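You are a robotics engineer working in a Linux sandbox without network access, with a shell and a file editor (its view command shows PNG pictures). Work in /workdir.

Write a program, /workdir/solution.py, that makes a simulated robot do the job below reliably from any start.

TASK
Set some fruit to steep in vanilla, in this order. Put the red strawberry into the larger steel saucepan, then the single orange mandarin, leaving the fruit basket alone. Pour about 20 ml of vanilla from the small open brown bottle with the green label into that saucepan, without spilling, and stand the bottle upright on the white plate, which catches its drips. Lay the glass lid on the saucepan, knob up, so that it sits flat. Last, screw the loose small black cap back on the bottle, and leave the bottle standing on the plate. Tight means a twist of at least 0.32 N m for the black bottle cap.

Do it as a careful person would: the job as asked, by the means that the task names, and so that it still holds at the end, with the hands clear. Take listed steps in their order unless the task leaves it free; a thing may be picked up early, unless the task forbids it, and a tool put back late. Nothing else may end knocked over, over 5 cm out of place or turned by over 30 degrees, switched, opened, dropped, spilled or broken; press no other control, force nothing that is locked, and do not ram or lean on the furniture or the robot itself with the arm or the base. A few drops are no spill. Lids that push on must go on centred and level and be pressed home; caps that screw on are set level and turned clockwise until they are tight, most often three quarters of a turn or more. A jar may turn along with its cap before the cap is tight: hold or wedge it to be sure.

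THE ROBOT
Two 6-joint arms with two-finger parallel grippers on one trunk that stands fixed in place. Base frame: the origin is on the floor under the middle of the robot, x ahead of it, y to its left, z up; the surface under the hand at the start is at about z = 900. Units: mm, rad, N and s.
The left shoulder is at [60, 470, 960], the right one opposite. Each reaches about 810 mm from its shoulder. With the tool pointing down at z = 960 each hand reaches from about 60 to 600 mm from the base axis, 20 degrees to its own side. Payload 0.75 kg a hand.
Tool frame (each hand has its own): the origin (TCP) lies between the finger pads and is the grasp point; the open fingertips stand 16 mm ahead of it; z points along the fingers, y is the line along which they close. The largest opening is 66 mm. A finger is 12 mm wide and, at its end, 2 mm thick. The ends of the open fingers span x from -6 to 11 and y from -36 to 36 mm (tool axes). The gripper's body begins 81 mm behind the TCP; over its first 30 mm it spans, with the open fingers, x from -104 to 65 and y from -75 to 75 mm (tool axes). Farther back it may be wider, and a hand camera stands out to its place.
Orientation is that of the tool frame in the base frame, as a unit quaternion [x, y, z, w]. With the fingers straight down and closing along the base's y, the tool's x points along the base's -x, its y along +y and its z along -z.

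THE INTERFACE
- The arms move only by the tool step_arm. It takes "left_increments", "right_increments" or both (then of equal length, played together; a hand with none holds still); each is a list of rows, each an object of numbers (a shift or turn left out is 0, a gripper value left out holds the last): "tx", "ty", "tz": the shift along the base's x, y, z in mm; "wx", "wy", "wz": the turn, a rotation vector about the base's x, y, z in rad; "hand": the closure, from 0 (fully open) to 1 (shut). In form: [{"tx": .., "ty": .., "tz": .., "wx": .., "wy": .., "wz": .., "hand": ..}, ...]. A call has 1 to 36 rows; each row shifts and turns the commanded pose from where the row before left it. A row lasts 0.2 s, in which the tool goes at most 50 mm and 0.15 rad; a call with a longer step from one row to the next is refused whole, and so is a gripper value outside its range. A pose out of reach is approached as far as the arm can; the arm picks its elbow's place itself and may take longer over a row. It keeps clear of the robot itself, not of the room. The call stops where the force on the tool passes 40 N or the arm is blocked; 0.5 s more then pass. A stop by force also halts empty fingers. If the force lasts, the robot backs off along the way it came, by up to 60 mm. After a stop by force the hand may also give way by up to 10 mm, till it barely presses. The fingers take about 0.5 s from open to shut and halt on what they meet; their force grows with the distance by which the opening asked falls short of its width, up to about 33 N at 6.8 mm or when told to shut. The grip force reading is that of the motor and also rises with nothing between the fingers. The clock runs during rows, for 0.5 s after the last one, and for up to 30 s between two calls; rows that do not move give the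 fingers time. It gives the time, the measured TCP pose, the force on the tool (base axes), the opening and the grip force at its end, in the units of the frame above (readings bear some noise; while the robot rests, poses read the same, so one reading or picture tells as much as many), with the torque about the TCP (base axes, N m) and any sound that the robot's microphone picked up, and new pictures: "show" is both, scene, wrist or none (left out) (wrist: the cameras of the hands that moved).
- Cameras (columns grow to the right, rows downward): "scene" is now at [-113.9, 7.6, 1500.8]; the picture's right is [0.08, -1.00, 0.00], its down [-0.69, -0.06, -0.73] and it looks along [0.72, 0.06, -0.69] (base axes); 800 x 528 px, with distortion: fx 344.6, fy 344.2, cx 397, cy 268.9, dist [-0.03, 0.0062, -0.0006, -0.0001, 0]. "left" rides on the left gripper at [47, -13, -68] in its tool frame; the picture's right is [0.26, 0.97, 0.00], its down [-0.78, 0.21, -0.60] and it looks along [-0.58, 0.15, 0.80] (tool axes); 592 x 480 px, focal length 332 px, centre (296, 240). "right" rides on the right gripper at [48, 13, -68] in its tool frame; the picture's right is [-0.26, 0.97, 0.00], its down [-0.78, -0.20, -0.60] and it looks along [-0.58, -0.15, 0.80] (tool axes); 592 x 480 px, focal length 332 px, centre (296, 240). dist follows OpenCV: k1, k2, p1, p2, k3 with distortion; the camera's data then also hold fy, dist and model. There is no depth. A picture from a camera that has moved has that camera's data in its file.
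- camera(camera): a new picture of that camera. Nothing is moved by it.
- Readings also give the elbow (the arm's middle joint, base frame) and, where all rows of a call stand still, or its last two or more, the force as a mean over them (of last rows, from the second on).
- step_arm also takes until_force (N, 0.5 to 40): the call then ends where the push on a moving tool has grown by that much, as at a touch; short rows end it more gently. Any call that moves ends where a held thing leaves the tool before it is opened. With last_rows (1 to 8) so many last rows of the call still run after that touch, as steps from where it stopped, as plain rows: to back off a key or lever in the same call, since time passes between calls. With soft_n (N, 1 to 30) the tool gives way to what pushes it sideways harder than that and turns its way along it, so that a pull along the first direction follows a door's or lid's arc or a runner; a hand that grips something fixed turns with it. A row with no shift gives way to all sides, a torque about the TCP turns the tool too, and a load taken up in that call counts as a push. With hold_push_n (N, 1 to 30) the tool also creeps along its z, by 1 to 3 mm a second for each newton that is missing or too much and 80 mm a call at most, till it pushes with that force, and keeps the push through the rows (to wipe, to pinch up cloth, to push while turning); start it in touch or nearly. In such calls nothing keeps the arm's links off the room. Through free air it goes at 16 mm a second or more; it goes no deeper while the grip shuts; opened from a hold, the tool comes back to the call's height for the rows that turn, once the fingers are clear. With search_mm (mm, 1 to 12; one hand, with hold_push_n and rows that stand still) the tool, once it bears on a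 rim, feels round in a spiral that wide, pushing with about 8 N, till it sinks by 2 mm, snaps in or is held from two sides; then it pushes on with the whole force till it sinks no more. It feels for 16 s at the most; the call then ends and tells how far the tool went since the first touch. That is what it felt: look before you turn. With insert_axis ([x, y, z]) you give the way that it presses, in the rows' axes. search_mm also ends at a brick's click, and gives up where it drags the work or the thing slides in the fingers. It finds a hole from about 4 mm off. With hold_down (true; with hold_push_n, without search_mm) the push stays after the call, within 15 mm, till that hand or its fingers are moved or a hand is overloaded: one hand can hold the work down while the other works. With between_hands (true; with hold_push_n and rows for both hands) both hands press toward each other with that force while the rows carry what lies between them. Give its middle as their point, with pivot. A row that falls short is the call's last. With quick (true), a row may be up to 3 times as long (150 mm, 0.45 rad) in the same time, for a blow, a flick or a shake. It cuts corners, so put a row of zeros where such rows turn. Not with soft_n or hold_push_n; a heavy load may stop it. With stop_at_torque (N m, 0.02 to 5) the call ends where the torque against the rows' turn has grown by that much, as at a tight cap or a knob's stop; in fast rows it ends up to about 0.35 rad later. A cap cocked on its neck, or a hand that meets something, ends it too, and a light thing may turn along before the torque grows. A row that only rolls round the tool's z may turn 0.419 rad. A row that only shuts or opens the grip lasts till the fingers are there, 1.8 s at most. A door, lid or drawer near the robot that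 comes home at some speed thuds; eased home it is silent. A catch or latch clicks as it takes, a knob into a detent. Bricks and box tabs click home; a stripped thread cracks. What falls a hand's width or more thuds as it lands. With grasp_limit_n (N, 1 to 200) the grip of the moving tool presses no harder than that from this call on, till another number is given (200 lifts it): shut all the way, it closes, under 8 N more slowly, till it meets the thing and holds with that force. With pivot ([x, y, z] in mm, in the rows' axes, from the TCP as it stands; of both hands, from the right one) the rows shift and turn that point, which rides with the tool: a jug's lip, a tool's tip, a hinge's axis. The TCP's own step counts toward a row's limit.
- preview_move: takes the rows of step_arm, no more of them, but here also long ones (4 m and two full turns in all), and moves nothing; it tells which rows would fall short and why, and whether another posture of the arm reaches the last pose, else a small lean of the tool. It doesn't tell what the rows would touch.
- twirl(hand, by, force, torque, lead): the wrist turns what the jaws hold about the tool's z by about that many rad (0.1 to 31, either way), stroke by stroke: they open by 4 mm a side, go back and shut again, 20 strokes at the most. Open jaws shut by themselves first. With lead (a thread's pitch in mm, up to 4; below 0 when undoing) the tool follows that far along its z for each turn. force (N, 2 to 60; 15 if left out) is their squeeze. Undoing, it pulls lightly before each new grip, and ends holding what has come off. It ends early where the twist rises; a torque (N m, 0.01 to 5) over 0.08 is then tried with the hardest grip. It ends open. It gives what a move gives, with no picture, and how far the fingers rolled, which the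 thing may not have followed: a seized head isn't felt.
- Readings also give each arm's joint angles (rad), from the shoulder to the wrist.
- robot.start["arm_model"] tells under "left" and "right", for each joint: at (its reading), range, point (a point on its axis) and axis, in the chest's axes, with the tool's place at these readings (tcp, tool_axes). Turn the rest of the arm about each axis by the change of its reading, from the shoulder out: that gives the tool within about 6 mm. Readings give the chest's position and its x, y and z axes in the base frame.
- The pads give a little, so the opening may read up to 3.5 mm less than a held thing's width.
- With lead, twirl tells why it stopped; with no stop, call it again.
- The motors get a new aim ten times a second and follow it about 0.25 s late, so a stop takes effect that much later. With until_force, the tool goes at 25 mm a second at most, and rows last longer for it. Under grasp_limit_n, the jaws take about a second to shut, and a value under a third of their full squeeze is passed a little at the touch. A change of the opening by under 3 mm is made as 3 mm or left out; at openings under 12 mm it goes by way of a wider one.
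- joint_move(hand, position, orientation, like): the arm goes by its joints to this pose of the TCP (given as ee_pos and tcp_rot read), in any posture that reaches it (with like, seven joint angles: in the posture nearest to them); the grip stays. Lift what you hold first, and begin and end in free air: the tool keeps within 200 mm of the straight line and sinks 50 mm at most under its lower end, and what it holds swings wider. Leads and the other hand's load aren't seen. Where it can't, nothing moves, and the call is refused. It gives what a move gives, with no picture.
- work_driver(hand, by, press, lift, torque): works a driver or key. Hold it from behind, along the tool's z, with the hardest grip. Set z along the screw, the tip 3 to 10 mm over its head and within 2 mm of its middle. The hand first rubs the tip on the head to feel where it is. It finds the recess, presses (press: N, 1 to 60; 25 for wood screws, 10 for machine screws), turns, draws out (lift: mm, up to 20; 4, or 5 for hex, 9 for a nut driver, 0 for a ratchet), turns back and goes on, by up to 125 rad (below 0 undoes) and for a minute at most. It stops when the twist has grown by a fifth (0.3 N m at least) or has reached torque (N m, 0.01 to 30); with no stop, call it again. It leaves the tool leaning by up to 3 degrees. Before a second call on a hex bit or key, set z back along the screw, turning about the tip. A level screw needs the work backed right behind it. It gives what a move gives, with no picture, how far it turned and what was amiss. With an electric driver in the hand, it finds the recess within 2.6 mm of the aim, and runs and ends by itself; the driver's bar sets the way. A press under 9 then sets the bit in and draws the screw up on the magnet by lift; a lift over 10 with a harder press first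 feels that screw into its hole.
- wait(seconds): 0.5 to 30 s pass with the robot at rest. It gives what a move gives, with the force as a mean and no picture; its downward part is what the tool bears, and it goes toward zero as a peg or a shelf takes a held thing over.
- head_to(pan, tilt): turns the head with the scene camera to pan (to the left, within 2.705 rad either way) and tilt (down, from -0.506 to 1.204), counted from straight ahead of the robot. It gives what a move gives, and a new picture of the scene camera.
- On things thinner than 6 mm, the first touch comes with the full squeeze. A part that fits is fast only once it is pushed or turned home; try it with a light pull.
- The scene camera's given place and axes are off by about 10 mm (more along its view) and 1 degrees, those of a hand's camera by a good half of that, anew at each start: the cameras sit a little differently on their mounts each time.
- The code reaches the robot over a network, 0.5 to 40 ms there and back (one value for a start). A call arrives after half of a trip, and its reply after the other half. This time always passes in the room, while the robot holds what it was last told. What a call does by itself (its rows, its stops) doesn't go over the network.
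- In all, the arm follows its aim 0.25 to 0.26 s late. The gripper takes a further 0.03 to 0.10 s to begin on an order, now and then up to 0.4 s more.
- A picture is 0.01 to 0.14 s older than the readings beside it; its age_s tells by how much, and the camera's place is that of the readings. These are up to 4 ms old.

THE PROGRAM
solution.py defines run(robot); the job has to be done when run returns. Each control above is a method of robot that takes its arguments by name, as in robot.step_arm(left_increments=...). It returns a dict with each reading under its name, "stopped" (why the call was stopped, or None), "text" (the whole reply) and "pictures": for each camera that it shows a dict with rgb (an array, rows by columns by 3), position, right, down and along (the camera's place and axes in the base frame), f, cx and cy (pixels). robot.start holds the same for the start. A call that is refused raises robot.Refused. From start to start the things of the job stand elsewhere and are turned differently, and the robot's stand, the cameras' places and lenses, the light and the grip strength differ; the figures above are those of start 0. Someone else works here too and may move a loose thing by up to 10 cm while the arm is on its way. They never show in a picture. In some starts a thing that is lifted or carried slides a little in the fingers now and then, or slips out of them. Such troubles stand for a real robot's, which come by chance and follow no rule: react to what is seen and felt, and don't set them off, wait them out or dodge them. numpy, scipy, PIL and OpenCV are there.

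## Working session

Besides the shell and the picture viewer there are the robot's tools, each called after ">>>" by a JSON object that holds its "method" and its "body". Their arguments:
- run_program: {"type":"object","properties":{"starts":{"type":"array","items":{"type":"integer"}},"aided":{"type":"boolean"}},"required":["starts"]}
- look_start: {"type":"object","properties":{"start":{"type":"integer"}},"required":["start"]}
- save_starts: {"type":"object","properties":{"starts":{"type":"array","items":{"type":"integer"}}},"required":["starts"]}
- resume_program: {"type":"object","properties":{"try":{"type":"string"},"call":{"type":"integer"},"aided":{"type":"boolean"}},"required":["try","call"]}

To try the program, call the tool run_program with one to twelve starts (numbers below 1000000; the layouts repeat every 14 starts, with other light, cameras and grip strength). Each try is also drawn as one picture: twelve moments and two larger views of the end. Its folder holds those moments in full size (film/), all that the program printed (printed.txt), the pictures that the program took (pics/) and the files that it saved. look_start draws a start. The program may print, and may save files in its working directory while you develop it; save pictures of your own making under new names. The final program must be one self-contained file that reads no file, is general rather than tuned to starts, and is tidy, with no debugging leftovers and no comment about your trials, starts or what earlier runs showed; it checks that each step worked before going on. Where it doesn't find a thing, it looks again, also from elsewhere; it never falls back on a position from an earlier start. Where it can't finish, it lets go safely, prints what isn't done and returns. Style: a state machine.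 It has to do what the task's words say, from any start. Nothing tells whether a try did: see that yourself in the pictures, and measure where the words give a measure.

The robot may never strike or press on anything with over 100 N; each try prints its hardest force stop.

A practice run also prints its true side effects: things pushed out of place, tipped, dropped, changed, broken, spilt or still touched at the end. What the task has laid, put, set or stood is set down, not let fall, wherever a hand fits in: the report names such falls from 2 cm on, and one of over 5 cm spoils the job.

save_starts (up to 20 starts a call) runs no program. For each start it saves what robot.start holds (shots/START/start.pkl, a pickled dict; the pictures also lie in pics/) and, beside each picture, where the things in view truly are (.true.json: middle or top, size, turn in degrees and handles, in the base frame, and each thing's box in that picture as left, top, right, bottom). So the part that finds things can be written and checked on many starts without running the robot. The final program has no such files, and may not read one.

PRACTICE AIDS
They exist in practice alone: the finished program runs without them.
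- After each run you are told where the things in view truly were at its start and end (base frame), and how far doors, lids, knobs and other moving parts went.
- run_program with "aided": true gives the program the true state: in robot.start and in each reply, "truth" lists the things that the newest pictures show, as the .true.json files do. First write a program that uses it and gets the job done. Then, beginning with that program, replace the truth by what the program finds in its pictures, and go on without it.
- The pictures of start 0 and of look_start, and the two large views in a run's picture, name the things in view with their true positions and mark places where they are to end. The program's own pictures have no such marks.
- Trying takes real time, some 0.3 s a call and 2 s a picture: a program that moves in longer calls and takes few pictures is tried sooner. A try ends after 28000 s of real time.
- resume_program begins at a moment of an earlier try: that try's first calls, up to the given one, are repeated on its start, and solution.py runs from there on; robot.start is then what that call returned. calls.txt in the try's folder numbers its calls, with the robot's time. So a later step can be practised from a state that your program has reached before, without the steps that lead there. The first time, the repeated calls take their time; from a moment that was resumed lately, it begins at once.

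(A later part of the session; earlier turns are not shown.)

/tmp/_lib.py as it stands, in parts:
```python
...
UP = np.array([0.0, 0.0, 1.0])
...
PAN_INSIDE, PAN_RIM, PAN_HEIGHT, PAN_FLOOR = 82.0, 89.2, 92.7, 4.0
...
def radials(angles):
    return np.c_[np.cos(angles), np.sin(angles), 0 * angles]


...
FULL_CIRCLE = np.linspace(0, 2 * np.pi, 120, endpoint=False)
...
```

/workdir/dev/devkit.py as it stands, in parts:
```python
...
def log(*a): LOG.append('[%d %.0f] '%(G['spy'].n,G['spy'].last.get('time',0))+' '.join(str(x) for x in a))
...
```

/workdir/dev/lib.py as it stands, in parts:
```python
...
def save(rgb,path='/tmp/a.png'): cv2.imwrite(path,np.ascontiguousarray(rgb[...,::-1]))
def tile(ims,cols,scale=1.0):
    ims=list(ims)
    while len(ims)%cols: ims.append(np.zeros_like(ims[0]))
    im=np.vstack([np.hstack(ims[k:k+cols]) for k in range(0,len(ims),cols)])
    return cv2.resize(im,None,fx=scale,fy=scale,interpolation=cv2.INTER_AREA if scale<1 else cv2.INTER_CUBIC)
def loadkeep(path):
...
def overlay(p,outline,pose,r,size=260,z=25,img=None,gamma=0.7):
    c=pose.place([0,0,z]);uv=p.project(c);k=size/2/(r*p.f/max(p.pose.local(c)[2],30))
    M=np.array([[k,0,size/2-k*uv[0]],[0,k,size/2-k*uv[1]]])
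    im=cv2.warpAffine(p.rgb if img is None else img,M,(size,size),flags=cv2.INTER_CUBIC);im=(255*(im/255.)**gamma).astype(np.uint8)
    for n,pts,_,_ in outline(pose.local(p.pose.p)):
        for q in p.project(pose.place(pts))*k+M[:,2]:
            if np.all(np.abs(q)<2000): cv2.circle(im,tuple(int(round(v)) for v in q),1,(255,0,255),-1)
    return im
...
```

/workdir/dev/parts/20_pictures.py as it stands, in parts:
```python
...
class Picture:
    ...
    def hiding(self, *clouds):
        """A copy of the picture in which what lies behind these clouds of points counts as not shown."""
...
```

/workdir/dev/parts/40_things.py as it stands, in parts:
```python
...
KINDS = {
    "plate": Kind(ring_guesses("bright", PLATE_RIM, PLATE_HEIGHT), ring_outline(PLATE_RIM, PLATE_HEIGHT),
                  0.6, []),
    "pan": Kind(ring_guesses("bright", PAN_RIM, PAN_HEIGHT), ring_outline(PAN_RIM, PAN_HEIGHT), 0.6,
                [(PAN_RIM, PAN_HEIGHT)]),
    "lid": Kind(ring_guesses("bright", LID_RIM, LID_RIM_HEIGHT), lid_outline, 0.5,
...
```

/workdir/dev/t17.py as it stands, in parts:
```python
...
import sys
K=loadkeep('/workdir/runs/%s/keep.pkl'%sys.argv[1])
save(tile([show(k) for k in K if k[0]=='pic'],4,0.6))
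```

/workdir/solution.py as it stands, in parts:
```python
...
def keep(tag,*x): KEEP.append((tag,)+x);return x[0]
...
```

View /workdir/runs/026_start31/film.png

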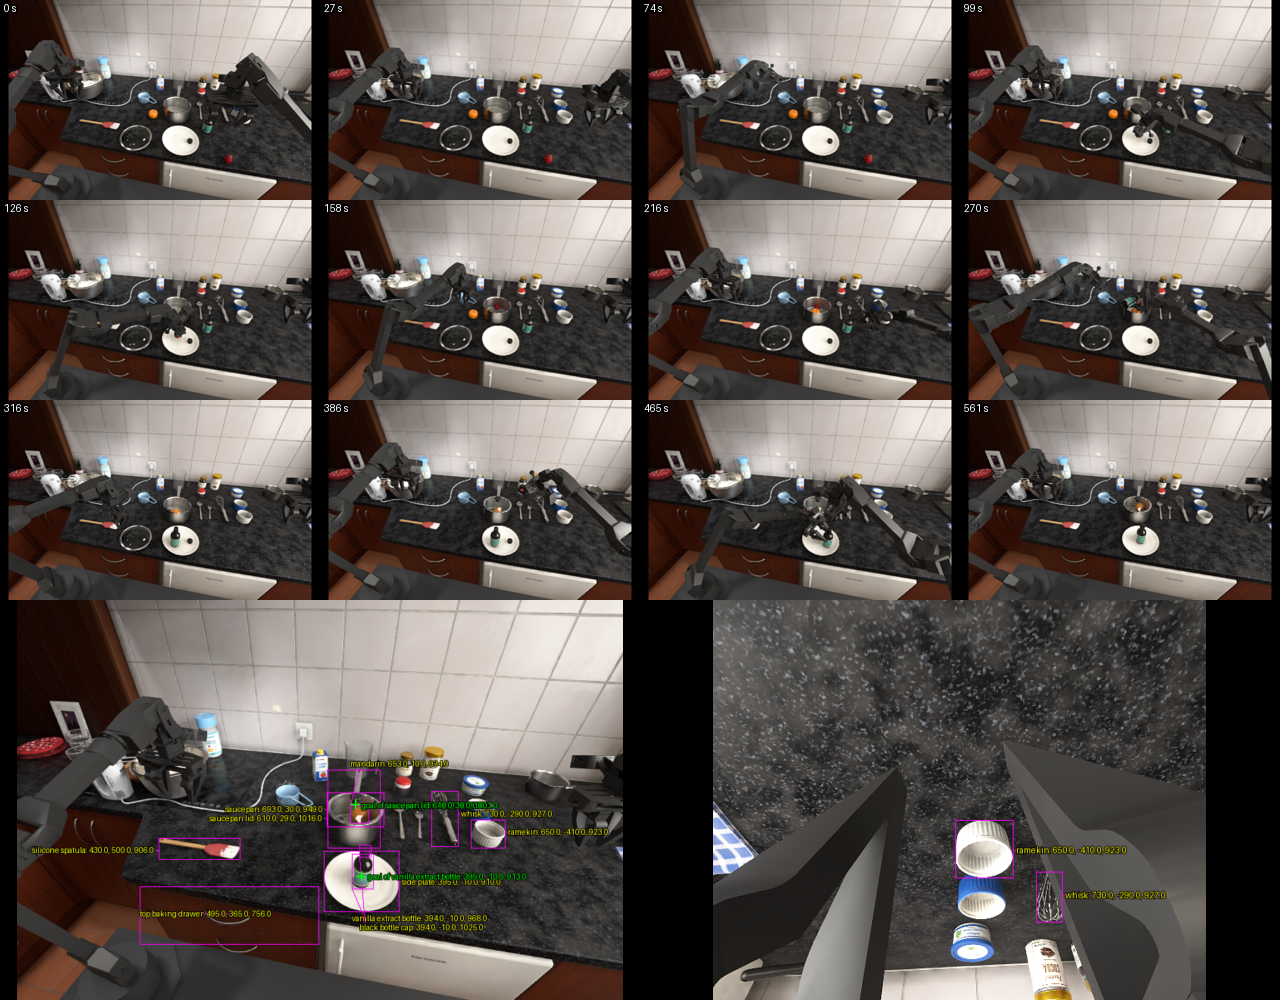

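```bash
cd /workdir/dev
cat > /tmp/v1.py <<'E'
import sys;sys.path.insert(0,'/workdir/dev')
from lib import *
K=loadkeep('/workdir/runs/026_start31/keep.pkl')
ks=[k for k in K if k[0]=='fit' and k[2]=='mouth']
ims=[overlay(k[1],mouth_outline,k[3],22,260,0,gamma=0.5) for k in ks]
ims+=[overlay(k[1],lambda e:[],k[3],22,260,0,gamma=0.5) for k in ks]
hs=[k for k in K if k[0]=='hold' and k[2]=='cap'][1:7]
for k in hs:
    p=copy.copy(k[1]);p.pose=k[3];ims.append(overlay(p,KINDS['cap'].outline,k[4],30,260,0,gamma=0.5))
save(tile(ims,6,1))
E
python /tmp/v1.py; sed -n '/^def mouth_outline/,/^def [a-l]/p' parts/40_things.py
```

```text
def mouth_outline(_):
    name, points, tangents, outwards = arc("dark", MOUTH_INSIDE, 0, FULL_CIRCLE[::3])
    return [arc("dark", MOUTH_OUTSIDE, 0, FULL_CIRCLE[::3]), (name, points, tangents, -outwards)]


def cap_outline(eye):
```

View /tmp/a.png

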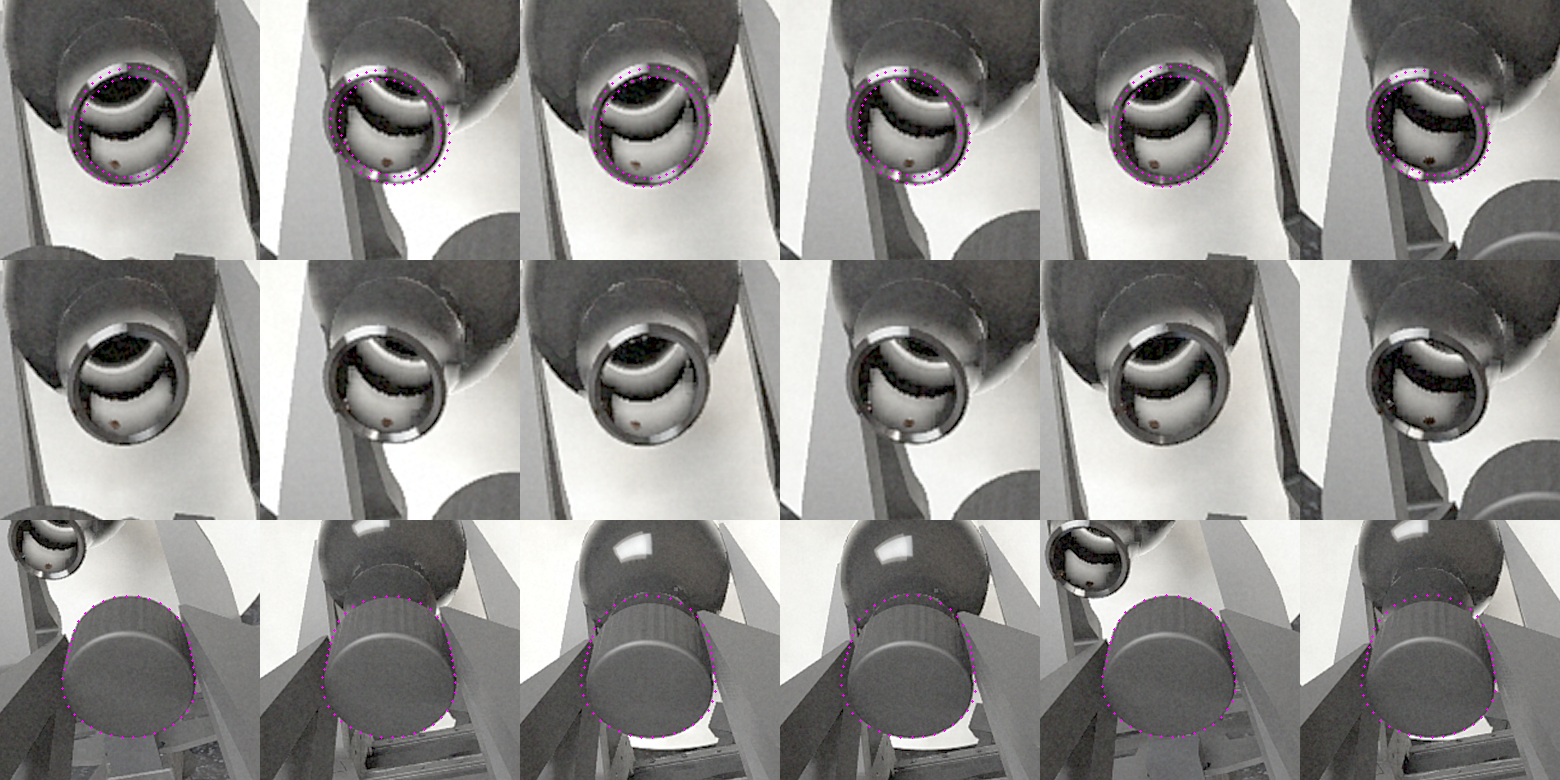

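```bash
cd /workdir/dev; cat parts/40_things.py
```

```text
# ----------------------------------------------------------------------------------------------
# The things of the job: their shapes, and how they are found in pictures
# ----------------------------------------------------------------------------------------------

# A thing's frame has its origin in the middle of its underside.
PAN_INSIDE, PAN_RIM, PAN_HEIGHT, PAN_FLOOR = 82.0, 89.2, 92.7, 4.0
PLATE_WELL, PLATE_RIM, PLATE_HEIGHT, PLATE_FLOOR = 66.0, 100.0, 20.4, 6.0
LID_RIM, LID_RIM_HEIGHT, KNOB_RADIUS, KNOB_HEIGHT = 89.9, 10.7, 21.0, 52.0
LID_SEAT = PAN_HEIGHT - 5.5     # how high the lid's underside lies when it is on the pan
BOTTLE_RADIUS, BOTTLE_HEIGHT, LABEL = 24.7, 123.5, (10.0, 65.5)
CAP_RADIUS, CAP_HEIGHT = 13.5, 16.0
LID_GLASS, MOUTH_OUTSIDE, MOUTH_INSIDE = 78.8, 10.0, 8.5
KNOB_PROFILE = ((0, 31.2), (11.8, 31.2), (8.8, 41.4), (12, 44.5), (19.1, 47), (20.3, 49), (20.8, 53.6),
                (19.3, 56.7), (12.3, 58.6), (0, 58.6))
BOTTLE_PROFILE = ((0, 0), (22.5, 0), (24.7, 3), (24.7, 68), (23.5, 75), (21.5, 80.3), (16.5, 85.8),
                  (11.1, 90.7), (10.2, 95), (11.6, 107.2), (9.9, 111), (9.9, 123.5), (0, 123.5))
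CAP_PROFILE = ((0, 0), (13.5, 0), (13.5, 14.8), (12.3, 16), (0, 16))
FRUIT = ("strawberry", "mandarin")
SMALL = FRUIT + ("bottle", "cap")
SEARCH_LOW, SEARCH_HIGH = np.array([220.0, -520.0]), np.array([780.0, 600.0])


def tone(picture, name):
    """Channels that are the higher, the more a pixel is bright, dark or warm; or all three colours."""
    if name not in picture.tones:
        r, g, b = cv2.split(cv2.GaussianBlur(picture.rgb.astype(np.float32), (0, 0), 0.6))
        picture.tones[name] = {"bright": lambda: [np.sqrt(r + g + b) / 14],
                               "dark": lambda: [np.sqrt(r + g + b) / -14],
                               "warm": lambda: [4 * (r - b) / (r + b + 300)],
                               "any": lambda: [np.sqrt(channel) / 8 for channel in (r, g, b)]}[name]()
    return picture.tones[name]


def coloured(picture, name):
    r, g, b = cv2.split(cv2.GaussianBlur(picture.rgb.astype(np.float32), (0, 0), 1.5))
    if name == "red":
        return (r > 1.55 * g + 6) & (r > 1.55 * b + 6) & (g - b < 0.2 * (r - b))
    if name == "orange":
        return (r > 1.6 * b + 30) & (g - b > 0.2 * (r - b)) & (g - b < 0.75 * (r - b))
    return (g > 1.25 * r + 5) & (b > 1.1 * r + 2) & (b < 1.15 * g)


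# An outline is a list of edges: the tone that is high inside, and points with their tangents and
# outward directions.

def radials(angles):
    return np.c_[np.cos(angles), np.sin(angles), 0 * angles]


def arc(name, radius, z, angles, outward=None):
    radial = radials(angles)
    outward = radial if outward is None else np.tile(outward, (len(angles), 1))
    return name, radius * radial + z * UP, np.cross(UP, radial), outward


def silhouette(name, profile, eye, spacing):
    """The edge, as seen from the eye, of a turned body with these corners (radius, z) from below up."""
    radius, z = np.transpose(profile)
    dr, dz = np.diff(radius), np.diff(z)
    facing, distance = np.arctan2(eye[1], eye[0]), np.hypot(eye[0], eye[1])
    halves = np.arccos(np.clip((dz * radius[:-1] + dr * (eye[2] - z[:-1])) / (dz * distance + 1e-9), -1, 1))
    normals = unit(np.c_[dz, -dr])
    rows = []    # angle, radius, z, the tangent's radial, round and upward parts, the normal's two

    def shares(length):
        count = int(length / spacing + 0.5)
        return (np.arange(count) + 0.5) / max(count, 1)
    for k, half in enumerate(halves):
        if 0 < half < np.pi:
            rows += [(half, radius[k] + s * dr[k], z[k] + s * dz[k], dr[k], 0, dz[k], *normals[k])
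                     for s in shares(np.hypot(dr[k], dz[k]))]
        if k:
            turn = halves[k - 1] - half
            rows += [(half + s * turn, radius[k], z[k], 0, 1, 0, *(normals[k] + normals[k - 1]))
                     for s in shares(abs(turn) * radius[k])]
    rows = np.tile(np.reshape(rows, (-1, 8)), (2, 1))
    radial = radials(facing + rows[:, 0] * np.repeat([1, -1], len(rows) // 2))
    points = rows[:, 1:2] * radial + rows[:, 2:3] * UP
    tangents = unit(rows[:, 3:4] * radial + rows[:, 4:5] * np.cross(UP, radial) + rows[:, 5:6] * UP)
    levels = np.arange(z[0] + 0.5, z[-1], 2)
    share = (levels - points[:, 2:]) / (eye[2] - points[:, 2:] + 1e-6)
    passing = np.linalg.norm(points[:, None, :2] + share[..., None] * (eye - points)[:, None, :2], axis=2)
    free = np.all(passing > np.interp(levels, z, radius) - 0.4, 1)
    return name, points[free], tangents[free], (rows[:, 6:7] * radial + rows[:, 7:8] * UP)[free]


FULL_CIRCLE = np.linspace(0, 2 * np.pi, 120, endpoint=False)


def ring_outline(radius, z):
    return lambda eye: [arc("bright", radius, z, FULL_CIRCLE)]


def lid_outline(eye):
    """From above its steel ring, from close by its knob."""
    edges = []
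    if eye[2] > 110:
        edges += [arc("bright", LID_RIM, LID_RIM_HEIGHT, FULL_CIRCLE), 
                  arc("any", LID_GLASS, LID_RIM_HEIGHT, FULL_CIRCLE[::2])]
    if np.linalg.norm(eye) < 330 or not edges:
        edges.append(silhouette("any", KNOB_PROFILE, eye, 3))
    return edges


def ball_outline(radius, half_height, middle):
    axes = np.array([radius, radius, half_height])

    def outline(eye):
        toward = (eye - middle * UP) / axes
        u = unit(np.cross(toward, [1.0, 0.1, 0.0]))
        angles = np.linspace(0, 2 * np.pi, 48, endpoint=False)[:, None]
        radial = np.cos(angles) * u + np.sin(angles) * np.cross(unit(toward), u)
        share = 1 / max(toward @ toward, 1.1)
        rim = share * toward + np.sqrt(1 - share) * radial
        return [("warm", rim * axes + middle * UP, unit(np.cross(toward, radial) * axes), radial)]
    return outline


def bottle_outline(eye):
    half = np.arccos(min(BOTTLE_RADIUS / (np.hypot(eye[0], eye[1]) + 1e-6), 1))
    front = np.arctan2(eye[1], eye[0]) + half * np.linspace(-0.85, 0.85, int(10 * half))
    return [silhouette("any", BOTTLE_PROFILE, eye, 4),
            arc("bright", BOTTLE_RADIUS, LABEL[1], front, UP), arc("bright", BOTTLE_RADIUS, LABEL[0], front, -UP)]


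def mouth_outline(_):
    name, points, tangents, outwards = arc("dark", MOUTH_INSIDE, 0, FULL_CIRCLE[::3])
    return [arc("dark", MOUTH_OUTSIDE, 0, FULL_CIRCLE[::3]), (name, points, tangents, -outwards)]


def cap_outline(eye):
    return [silhouette("dark", CAP_PROFILE, eye, 2.5)]


def probes(pictures, outline, pose):
    """For each edge in view: picture, tone, points, pixels, normals and pixels per mm; and how many
    whole outlines' worth that is."""
    found, visible = [], 0.0
    for picture in pictures:
        edges = outline(pose.local(picture.pose.p))
        for name, points, tangents, outwards in edges:
            uv, along, out = (picture.project(pose.place(points + 0.1 * d)) for d in (0, tangents, outwards))
            normals = (along - uv)[:, ::-1] * [1, -1]
            normals /= np.linalg.norm(normals, axis=1, keepdims=True) + 1e-9
            normals *= np.where(((out - uv) * normals).sum(1, keepdims=True) < 0, 1, -1)
            depth = picture.pose.local(pose.place(points))[:, 2]
            shown = picture.shows(uv, 4) & (depth > 25)
            if shown.any():
                visible += shown.sum() / sum(len(edge[1]) for edge in edges)
                found.append((picture, name, points[shown], uv[shown], normals[shown],
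                              picture.f / np.median(depth[shown])))
    return found, visible


def best_match(edges, guess, basis):
    """The step, among the likely ones, that lays the edges on the most contrast."""
    tables, slopes, pitches = [], [], []
    for picture, name, points, uv, normals, scale in edges:
        slope = np.transpose([((picture.project(guess.nudged(0.01 * column).place(points)) - uv) * normals).sum(1)
                              for column in basis.T]) * 100
        pitch = max(np.linalg.norm(slope, axis=1).max() / 20, 0.5)
        table = np.maximum(slopes_across(tone(picture, name), uv, normals, pitch * np.arange(-60, 61)), 0)
        table = (table / (table + 0.05)).astype(np.float32)
        tables.append(cv2.GaussianBlur(table, (13, 1), 1.6) - cv2.blur(table, (31, 1)))
        slopes.append(slope / pitch)
    table, slope = np.vstack(tables), np.vstack(slopes)
    _, strengths, directions = np.linalg.svd(slope, full_matrices=False)
    ranges = [np.linspace(-2.5, 2.5, 2 * int(1.2 * strength / np.sqrt(len(slope))) + 1) * (strength**2 > len(slope))
              for strength in strengths[:3]]
    steps = np.stack(np.meshgrid(*ranges), -1).reshape(-1, len(ranges)) @ directions[:3]
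    steps = steps[(steps**2).sum(1) < 8]
    columns = np.clip(np.round(steps @ slope.T).astype(int) + 60, 0, 120)
    return steps[np.argmax(table[np.arange(len(table)), columns].mean(1) - 0.003 * (steps**2).sum(1))]


def fit_outline(pictures, outline, guess, basis, slack=0.5):
    """Moves an outline onto the pictures' edges. The basis' columns are its likely shifts and turns.

    Returns the pose, the share of the visible outline that lies on edges, and how many whole
    outlines' worth was visible.
    """
    def misfit(x):
        pose = guess.nudged(basis @ x)
        return np.concatenate([((picture.project(pose.place(points)) - found) * normals).sum(1) / noise
                               for picture, points, found, normals, noise in seen] + [x])

    edges, visible = probes(pictures, outline, guess)
    if sum(len(edge[2]) for edge in edges) < 10:
        return guess, 0.0, visible
    step = best_match(edges, guess, basis)
    for reach in (2.5, 2.0):
        edges, visible = probes(pictures, outline, guess.nudged(basis @ step))
        seen = []
        for picture, name, points, uv, normals, scale in edges:
            offset, slope = strongest_edges(tone(picture, name), uv, normals, max(2 * reach * slack * scale, reach))
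            good = slope > 0.035
            seen.append((picture, points[good], (uv + offset[:, None] * normals)[good], normals[good],
                         np.hypot(0.5, scale * slack)))
        if sum(len(edge[1]) for edge in seen) < 10:
            return guess, 0.0, visible
        step = least_squares(misfit, step, loss="cauchy", max_nfev=8).x
    fitting = np.sum(np.abs(misfit(step)[:-len(step)]) < 1.1)
    return guess.nudged(basis @ step), fitting / sum(len(edge[2]) for edge in edges), visible


def sliding(spread):
    """The basis of a thing that may stand elsewhere on its floor."""
    return spread * np.eye(6)[:, :2]


def about(basis, pivot, origin):
    """A basis of shifts and turns of the pivot, as those of the origin."""
    return np.vstack([basis[:3] + np.cross(basis[3:].T, origin - pivot).T, basis[3:]])


def blob_guesses(colour, height, area):
    """Places under patches of a colour that have about the right size."""
    def guesses(pictures, floor):
        found = []
        for picture in pictures:
            mask = cv2.morphologyEx((coloured(picture, colour) & picture.clear).astype(np.uint8),
                                    cv2.MORPH_CLOSE, np.ones((7, 7), np.uint8))
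            _, _, stats, middles = cv2.connectedComponentsWithStats(mask)
            for pixels, uv in zip(stats[1:, 4], middles[1:]):
                point = picture.on_level(uv, floor + height)
                share = pixels * (picture.pose.local(point)[2] / picture.f) ** 2 / area
                if pixels > 25 and 0.12 < share < 2.5:
                    if colour == "teal":
                        point = point + 18 * unit(at_height(point - picture.pose.p, 0))
                    found.append((abs(np.log(share)), at_height(point, floor)))
        return [point for _, point in sorted(found, key=lambda entry: entry[0])]
    return guesses


def ring_guesses(name, radius, height):
    """Places where the pictures, laid flat at the ring's height, show a circle of its size."""
    pitch = min(2.5, radius / 9)
    size = ((SEARCH_HIGH - SEARCH_LOW) / pitch).astype(int)
    y, x = np.mgrid[-int(radius / pitch) - 3:int(radius / pitch) + 4,
                    -int(radius / pitch) - 3:int(radius / pitch) + 4].astype(np.float32) + 1e-3
    ring = np.exp(-0.5 * (np.hypot(x, y) - radius / pitch) ** 2)
    ring /= ring.sum()

    def guesses(pictures, floor):
        votes, voters = 0.0, 0.3
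        for picture in pictures:
            view = floor + height, SEARCH_LOW, size, pitch
            flat = picture.from_above(tone(picture, name)[0], *view)
            valid = cv2.erode(picture.from_above(picture.clear.astype(np.float32), *view), np.ones((3, 3)))
            rows, columns = np.indices(flat.shape)
            points = np.stack([columns * pitch + SEARCH_LOW[0], rows * pitch + SEARCH_LOW[1],
                               np.full(flat.shape, floor + height)], -1)
            valid = ((valid > 0.99) & (picture.pose.local(points)[..., 2] > 10)).astype(np.float32)
            gy, gx = np.gradient(cv2.GaussianBlur(flat, (0, 0), 0.7))
            weight = valid / (np.hypot(gx, gy) + 0.08)
            votes = votes - sum(cv2.filter2D(g * weight, -1, ring * d / np.hypot(x, y),
                                             borderType=cv2.BORDER_CONSTANT) for g, d in ((gx, x), (gy, y)))
            voters = voters + cv2.filter2D(valid, -1, ring, borderType=cv2.BORDER_CONSTANT)
        score = (votes / voters).astype(np.float32)
        peaks = np.argwhere((score == cv2.dilate(score, np.ones((15, 15)))) & (score > 0.08))
        peaks = peaks[np.argsort(-score[tuple(peaks.T)])]
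        return [at_height(peak[::-1] * pitch + SEARCH_LOW, floor) for peak in peaks]
    return guesses


class Kind:
    """How a thing looks, and the columns (radius, height) that it fills."""

    def __init__(self, guesses, outline, slack, columns, colour=None, share=0.0):
        self.guesses, self.outline, self.slack, self.columns = guesses, outline, slack, columns
        self.colour, self.share = colour, share
        self.middle = np.vstack([edge[1] for edge in outline(np.array([500.0, 0, 500]))])[:, 2].mean()

    def shows_colour(self, picture, pose):
        points = np.vstack([edge[1] for edge in self.outline(pose.local(picture.pose.p))])
        inside = picture.clear & ~picture.hiding(pose.place(points)).clear
        return inside.sum() > 30 and coloured(picture, self.colour)[inside].mean() > self.share

    def fit(self, pictures, guess, basis):
        """Like fit_outline; the colour of a thing that has one counts for it or against it."""
        pose, support, visible = fit_outline(pictures, self.outline, guess, basis, self.slack)
        if self.colour:
            support += 0.15 if any(self.shows_colour(picture, pose) for picture in pictures) else -0.15
        return pose, support, visible


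KINDS = {
    "plate": Kind(ring_guesses("bright", PLATE_RIM, PLATE_HEIGHT), ring_outline(PLATE_RIM, PLATE_HEIGHT),
                  0.6, []),
    "pan": Kind(ring_guesses("bright", PAN_RIM, PAN_HEIGHT), ring_outline(PAN_RIM, PAN_HEIGHT), 0.6,
                [(PAN_RIM, PAN_HEIGHT)]),
    "lid": Kind(ring_guesses("bright", LID_RIM, LID_RIM_HEIGHT), lid_outline, 0.5,
                [(LID_RIM, 16), (60, 30), (KNOB_RADIUS, 58)]),
    "strawberry": Kind(blob_guesses("red", 20, 1250), ball_outline(18.3, 22, 18.5), 1.8, [(22, 44)], "red", 0.4),
    "mandarin": Kind(blob_guesses("orange", 23, 2800), ball_outline(32, 27.5, 22.5), 1.5, [(31, 46)], "orange", 0.4),
    "bottle": Kind(blob_guesses("teal", 34, 1100), bottle_outline, 0.5,
                   [(BOTTLE_RADIUS, 85), (13, BOTTLE_HEIGHT)], "teal", 0.02),
    "cap": Kind(ring_guesses("dark", CAP_RADIUS + 1, CAP_HEIGHT - 5), cap_outline, 0.4,
                [(CAP_RADIUS, CAP_HEIGHT)]),
}


def find(name, pictures, floor=COUNTER, near=None, within=140, least=0.45):
    """The place of a thing that stands on the floor, or None where the pictures do not show it."""
    kind = KINDS[name]
    tried, best = [], (max(least, 0.45), None)

    def guesses():
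        if near is not None:
            yield at_height(near, floor)
        yield from kind.guesses(pictures, floor)
    for guess in guesses():
        if (np.any(guess[:2] < SEARCH_LOW) or np.any(guess[:2] > SEARCH_HIGH)
                or near is not None and flat_distance(guess, near) > within
                or any(flat_distance(guess, other) < 10 for other in tried)):
            continue
        pose, support, visible = kind.fit(pictures, Pose(guess), sliding(6))
        note("fit", name, guess, pose, support, visible)
        if support > 0.75 and visible > 0.14 and near is not None and flat_distance(pose.p, near) < 5:
            return pose.p
        tried.append(pose.p if support > 0.6 else np.zeros(3))
        best = max(best, (support * min(visible / 0.6, 1), pose.p), key=lambda option: option[0])
        if len(tried) > 4:
            break
    return best[1]


def true_scale(pictures):
    """By how much the pictures' common frame must grow for the steel rings to have their known size."""
    ratios = []
    for name in ("pan", "lid"):
        place = find(name, pictures)
        for picture in pictures if place is not None else ():
            toward = np.r_[unit(picture.pose.p - place), 0, 0, 0]
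            pose, support, visible = fit_outline([picture], KINDS[name].outline, Pose(place),
                                                 np.c_[sliding(1.5), 3 * toward])
            if support > 0.6 and visible > 0.75:
                ratios.append((picture.pose.p[2] - pose.p[2]) / (picture.pose.p[2] - COUNTER))
    return np.clip(np.median(ratios), 0.985, 1.015) if ratios else 1.0
```

```bash
cd /workdir/dev; cat parts/20_pictures.py | sed -n 1,95p; cat > t21.py <<'E'
from lib import *
import sys
K=loadkeep('/workdir/runs/%s/keep.pkl'%sys.argv[1])
dry=[k for k in K if k[0]=='dry'][-1];pan=dry[2];dry=dry[1]
ps=[k for k in K if k[0]=='pour']
inside=dry.clear&~dry.hiding(pan+PAN_HEIGHT*UP+(PAN_INSIDE-6)*radials(FULL_CIRCLE)).clear
print(inside.sum())
L=lambda p:np.log(cv2.GaussianBlur(p.grey,(0,0),0.7)+12)
prev=L(dry);ims=[]
for k in ps:
    l=L(k[1]);d=(prev-l);d-=np.median(d[inside]);prev=l
    print('%.1f'%k[2],[(int((d[inside]>t).sum()),int((d[inside]<-t).sum())) for t in (0.1,0.15,0.2,0.3,0.45)])
    ys,xs=np.nonzero(inside);ims.append(np.clip(128-300*d*(0.2+0.8*inside),0,255).astype(np.uint8)[ys.min():ys.max(),xs.min():xs.max()+30,None].repeat(3,2))
save(tile(ims[-8:],4,2))
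E
python t21.py 022_start31
```

```text
# ----------------------------------------------------------------------------------------------
# Pictures, and where the hand cameras sit on the hands
# ----------------------------------------------------------------------------------------------

NOMINAL_MOUNT = {
    hand: Pose([47.7, 12.65 * s, -67.7], Rotation.from_matrix(np.transpose(
        [[-0.2557 * s, 0.9668, 0.0], [-0.7755, -0.2052 * s, -0.5971], [-0.5772, -0.1526 * s, 0.8022]]
    )).as_matrix()) for hand, s in INWARD.items()}

# The three outline edges of a finger that its camera sees: back, inner side and tip (tool frame,
# y counted from the half opening), with the number of points probed on each.
FINGER_EDGES = ((np.array([[9.32, 4.09, 10.5], [14.36, 14.95, -14.5]]), 16),
                (np.array([[-3.17, 0.43, 10.5], [-15.85, 3.95, -24.5]]), 22),
                (np.array([[4.1, -0.03, 15.42], [-1.9, -0.03, 15.08]]), 6))
FINGER_CORNERS = np.array([[8.4, 0, 15.6], [8.4, 2.5, 15.6], [-1.6, 0, 15.1], [-1.6, 2.5, 15.1],
                           [19, 6, -38], [19, 24, -38], [-22, 5, -42], [-22, 26, -42],
                           [28, 6, -50], [28, 27, -50], [-30, 8, -62], [-30, 28, -62]])


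def sample(image, uv):
    return map_coordinates(image, [uv[..., 1], uv[..., 0]], order=1, mode="nearest")


class Picture:
    """An undistorted picture with the pose of its camera."""

    def __init__(self, data, hand=None, opening=MAX_OPENING):
        self.hand, self.opening = hand, opening
        self.f, self.centre = float(data["f"]), np.array([data["cx"], data["cy"]], float)
        self.K = np.array([[self.f, 0, data["cx"]], [0, self.f, data["cy"]], [0, 0, 1.0]])
        self.rgb = np.ascontiguousarray(data["rgb"], np.uint8)
        if "dist" in data:
            lens = self.K.copy()
            lens[1, 1] = data.get("fy", self.f)
            self.rgb = cv2.undistort(self.rgb, lens, np.array(data["dist"], float), None, self.K)
        self.grey = cv2.cvtColor(self.rgb, cv2.COLOR_RGB2GRAY).astype(np.float32)
        axes = np.stack([data["right"], data["down"], data["along"]], 1)
        self.pose = Pose(data["position"], Rotation.from_matrix(axes).as_matrix())
        self.clear = np.ones(self.grey.shape, bool)
        self.located, self.tones = False, {}

    def project(self, points, pose=None):
        seen = (pose or self.pose).local(points)
        return seen[..., :2] / np.maximum(seen[..., 2:], 1e-3) * self.f + self.centre

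    def rays(self, uv):
        flat = (np.asarray(uv, float) - self.centre) / self.f
        return np.concatenate([flat, np.ones_like(flat[..., :1])], -1) @ self.pose.R.T

    def on_level(self, uv, z=COUNTER):
        rays = self.rays(uv)
        return self.pose.p + rays * (z - self.pose.p[2]) / np.minimum(rays[..., 2:], -1e-3)

    def shows(self, uv, border=2):
        """Which pixel positions lie in the picture and are not behind a finger."""
        height, width = self.grey.shape
        inside = np.all((uv >= border) & (uv <= np.array([width, height]) - 1 - border), -1)
        at = np.where(inside[..., None], np.round(uv), 0).astype(int)
        return inside & self.clear[at[..., 1], at[..., 0]]

    def mask_fingers(self, mount):
        mask = np.zeros(self.grey.shape, np.uint8)
        for side in (-1, 1):
            corners = (FINGER_CORNERS + [0, self.opening / 2, 0]) * [1, side, 1]
            uv = np.clip(self.project(corners, mount), -4000, 4000).astype(np.int32)
            for part in (uv[:8], uv[4:]):
                cv2.fillConvexPoly(mask, cv2.convexHull(part), 1)
        self.clear = cv2.dilate(mask, np.ones((7, 7), np.uint8)) == 0

    def hiding(self, *clouds):
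        """A copy of the picture in which what lies behind these clouds of points counts as not shown."""
        mask = np.zeros(self.grey.shape, np.uint8)
        for points in clouds:
            uv = self.project(points[self.pose.local(points)[:, 2] > 10])
            if len(uv):
                cv2.fillConvexPoly(mask, cv2.convexHull(np.clip(uv, -4000, 4000).astype(np.int32)), 1)
        hidden = copy.copy(self)
        hidden.clear = self.clear & (mask == 0)
        return hidden

    def from_above(self, image, z, low, size, pitch):
        """The image as seen on the level z: columns along x, rows along y, from the corner low."""
        level = np.array([[pitch, 0, low[0]], [0, pitch, low[1]], [0, 0, z]], float)
        level[:, 2] -= self.pose.p
        return cv2.warpPerspective(image, self.K @ self.pose.R.T @ level, tuple(int(n) for n in size),
                                   flags=cv2.INTER_LINEAR | cv2.WARP_INVERSE_MAP)


def slopes_across(channels, uv, normals, steps):
    """How steeply the image rises along each normal; of several channels, how steeply it changes."""
    along = normals[:, None, None, ::-1] * [1, -1] * np.array([-1.5, 0, 1.5])[:, None]
    probes = (uv[:, None] + steps[:, None] * normals[:, None])[:, :, None] + along
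    slopes = np.array([np.gradient(sample(image, probes).mean(2), steps, axis=1) for image in channels])
    return slopes[0] if len(channels) == 1 else np.sqrt((slopes**2).mean(0))

17849
75.1 [(394, 409), (177, 176), (74, 76), (17, 18), (3, 2)]
75.8 [(249, 186), (126, 87), (62, 47), (21, 13), (4, 2)]
77.2 [(191, 178), (91, 82), (47, 36), (21, 9), (4, 0)]
77.7 [(181, 91), (69, 42), (38, 16), (12, 3), (2, 0)]
79.1 [(93, 107), (40, 57), (20, 32), (5, 6), (1, 3)]
79.8 [(57, 27), (22, 11), (15, 3), (7, 1), (3, 0)]
81.0 [(82, 75), (28, 37), (11, 19), (3, 8), (2, 1)]
82.0 [(123, 89), (63, 40), (34, 19), (9, 4), (6, 1)]
83.1 [(123, 130), (62, 63), (42, 34), (17, 10), (5, 3)]
84.1 [(143, 128), (67, 60), (30, 35), (4, 12), (1, 5)]
85.1 [(218, 169), (136, 77), (96, 38), (58, 16), (25, 4)]
85.9 [(559, 178), (414, 84), (349, 54), (262, 29), (196, 11)]
86.9 [(601, 306), (422, 172), (326, 119), (220, 64), (126, 29)]
87.8 [(5691, 3515), (4915, 2918), (4291, 2405), (3182, 1591), (1786, 845)]
88.5 [(5319, 4740), (4746, 4015), (4388, 3463), (3775, 2490), (2934, 2029)]
```

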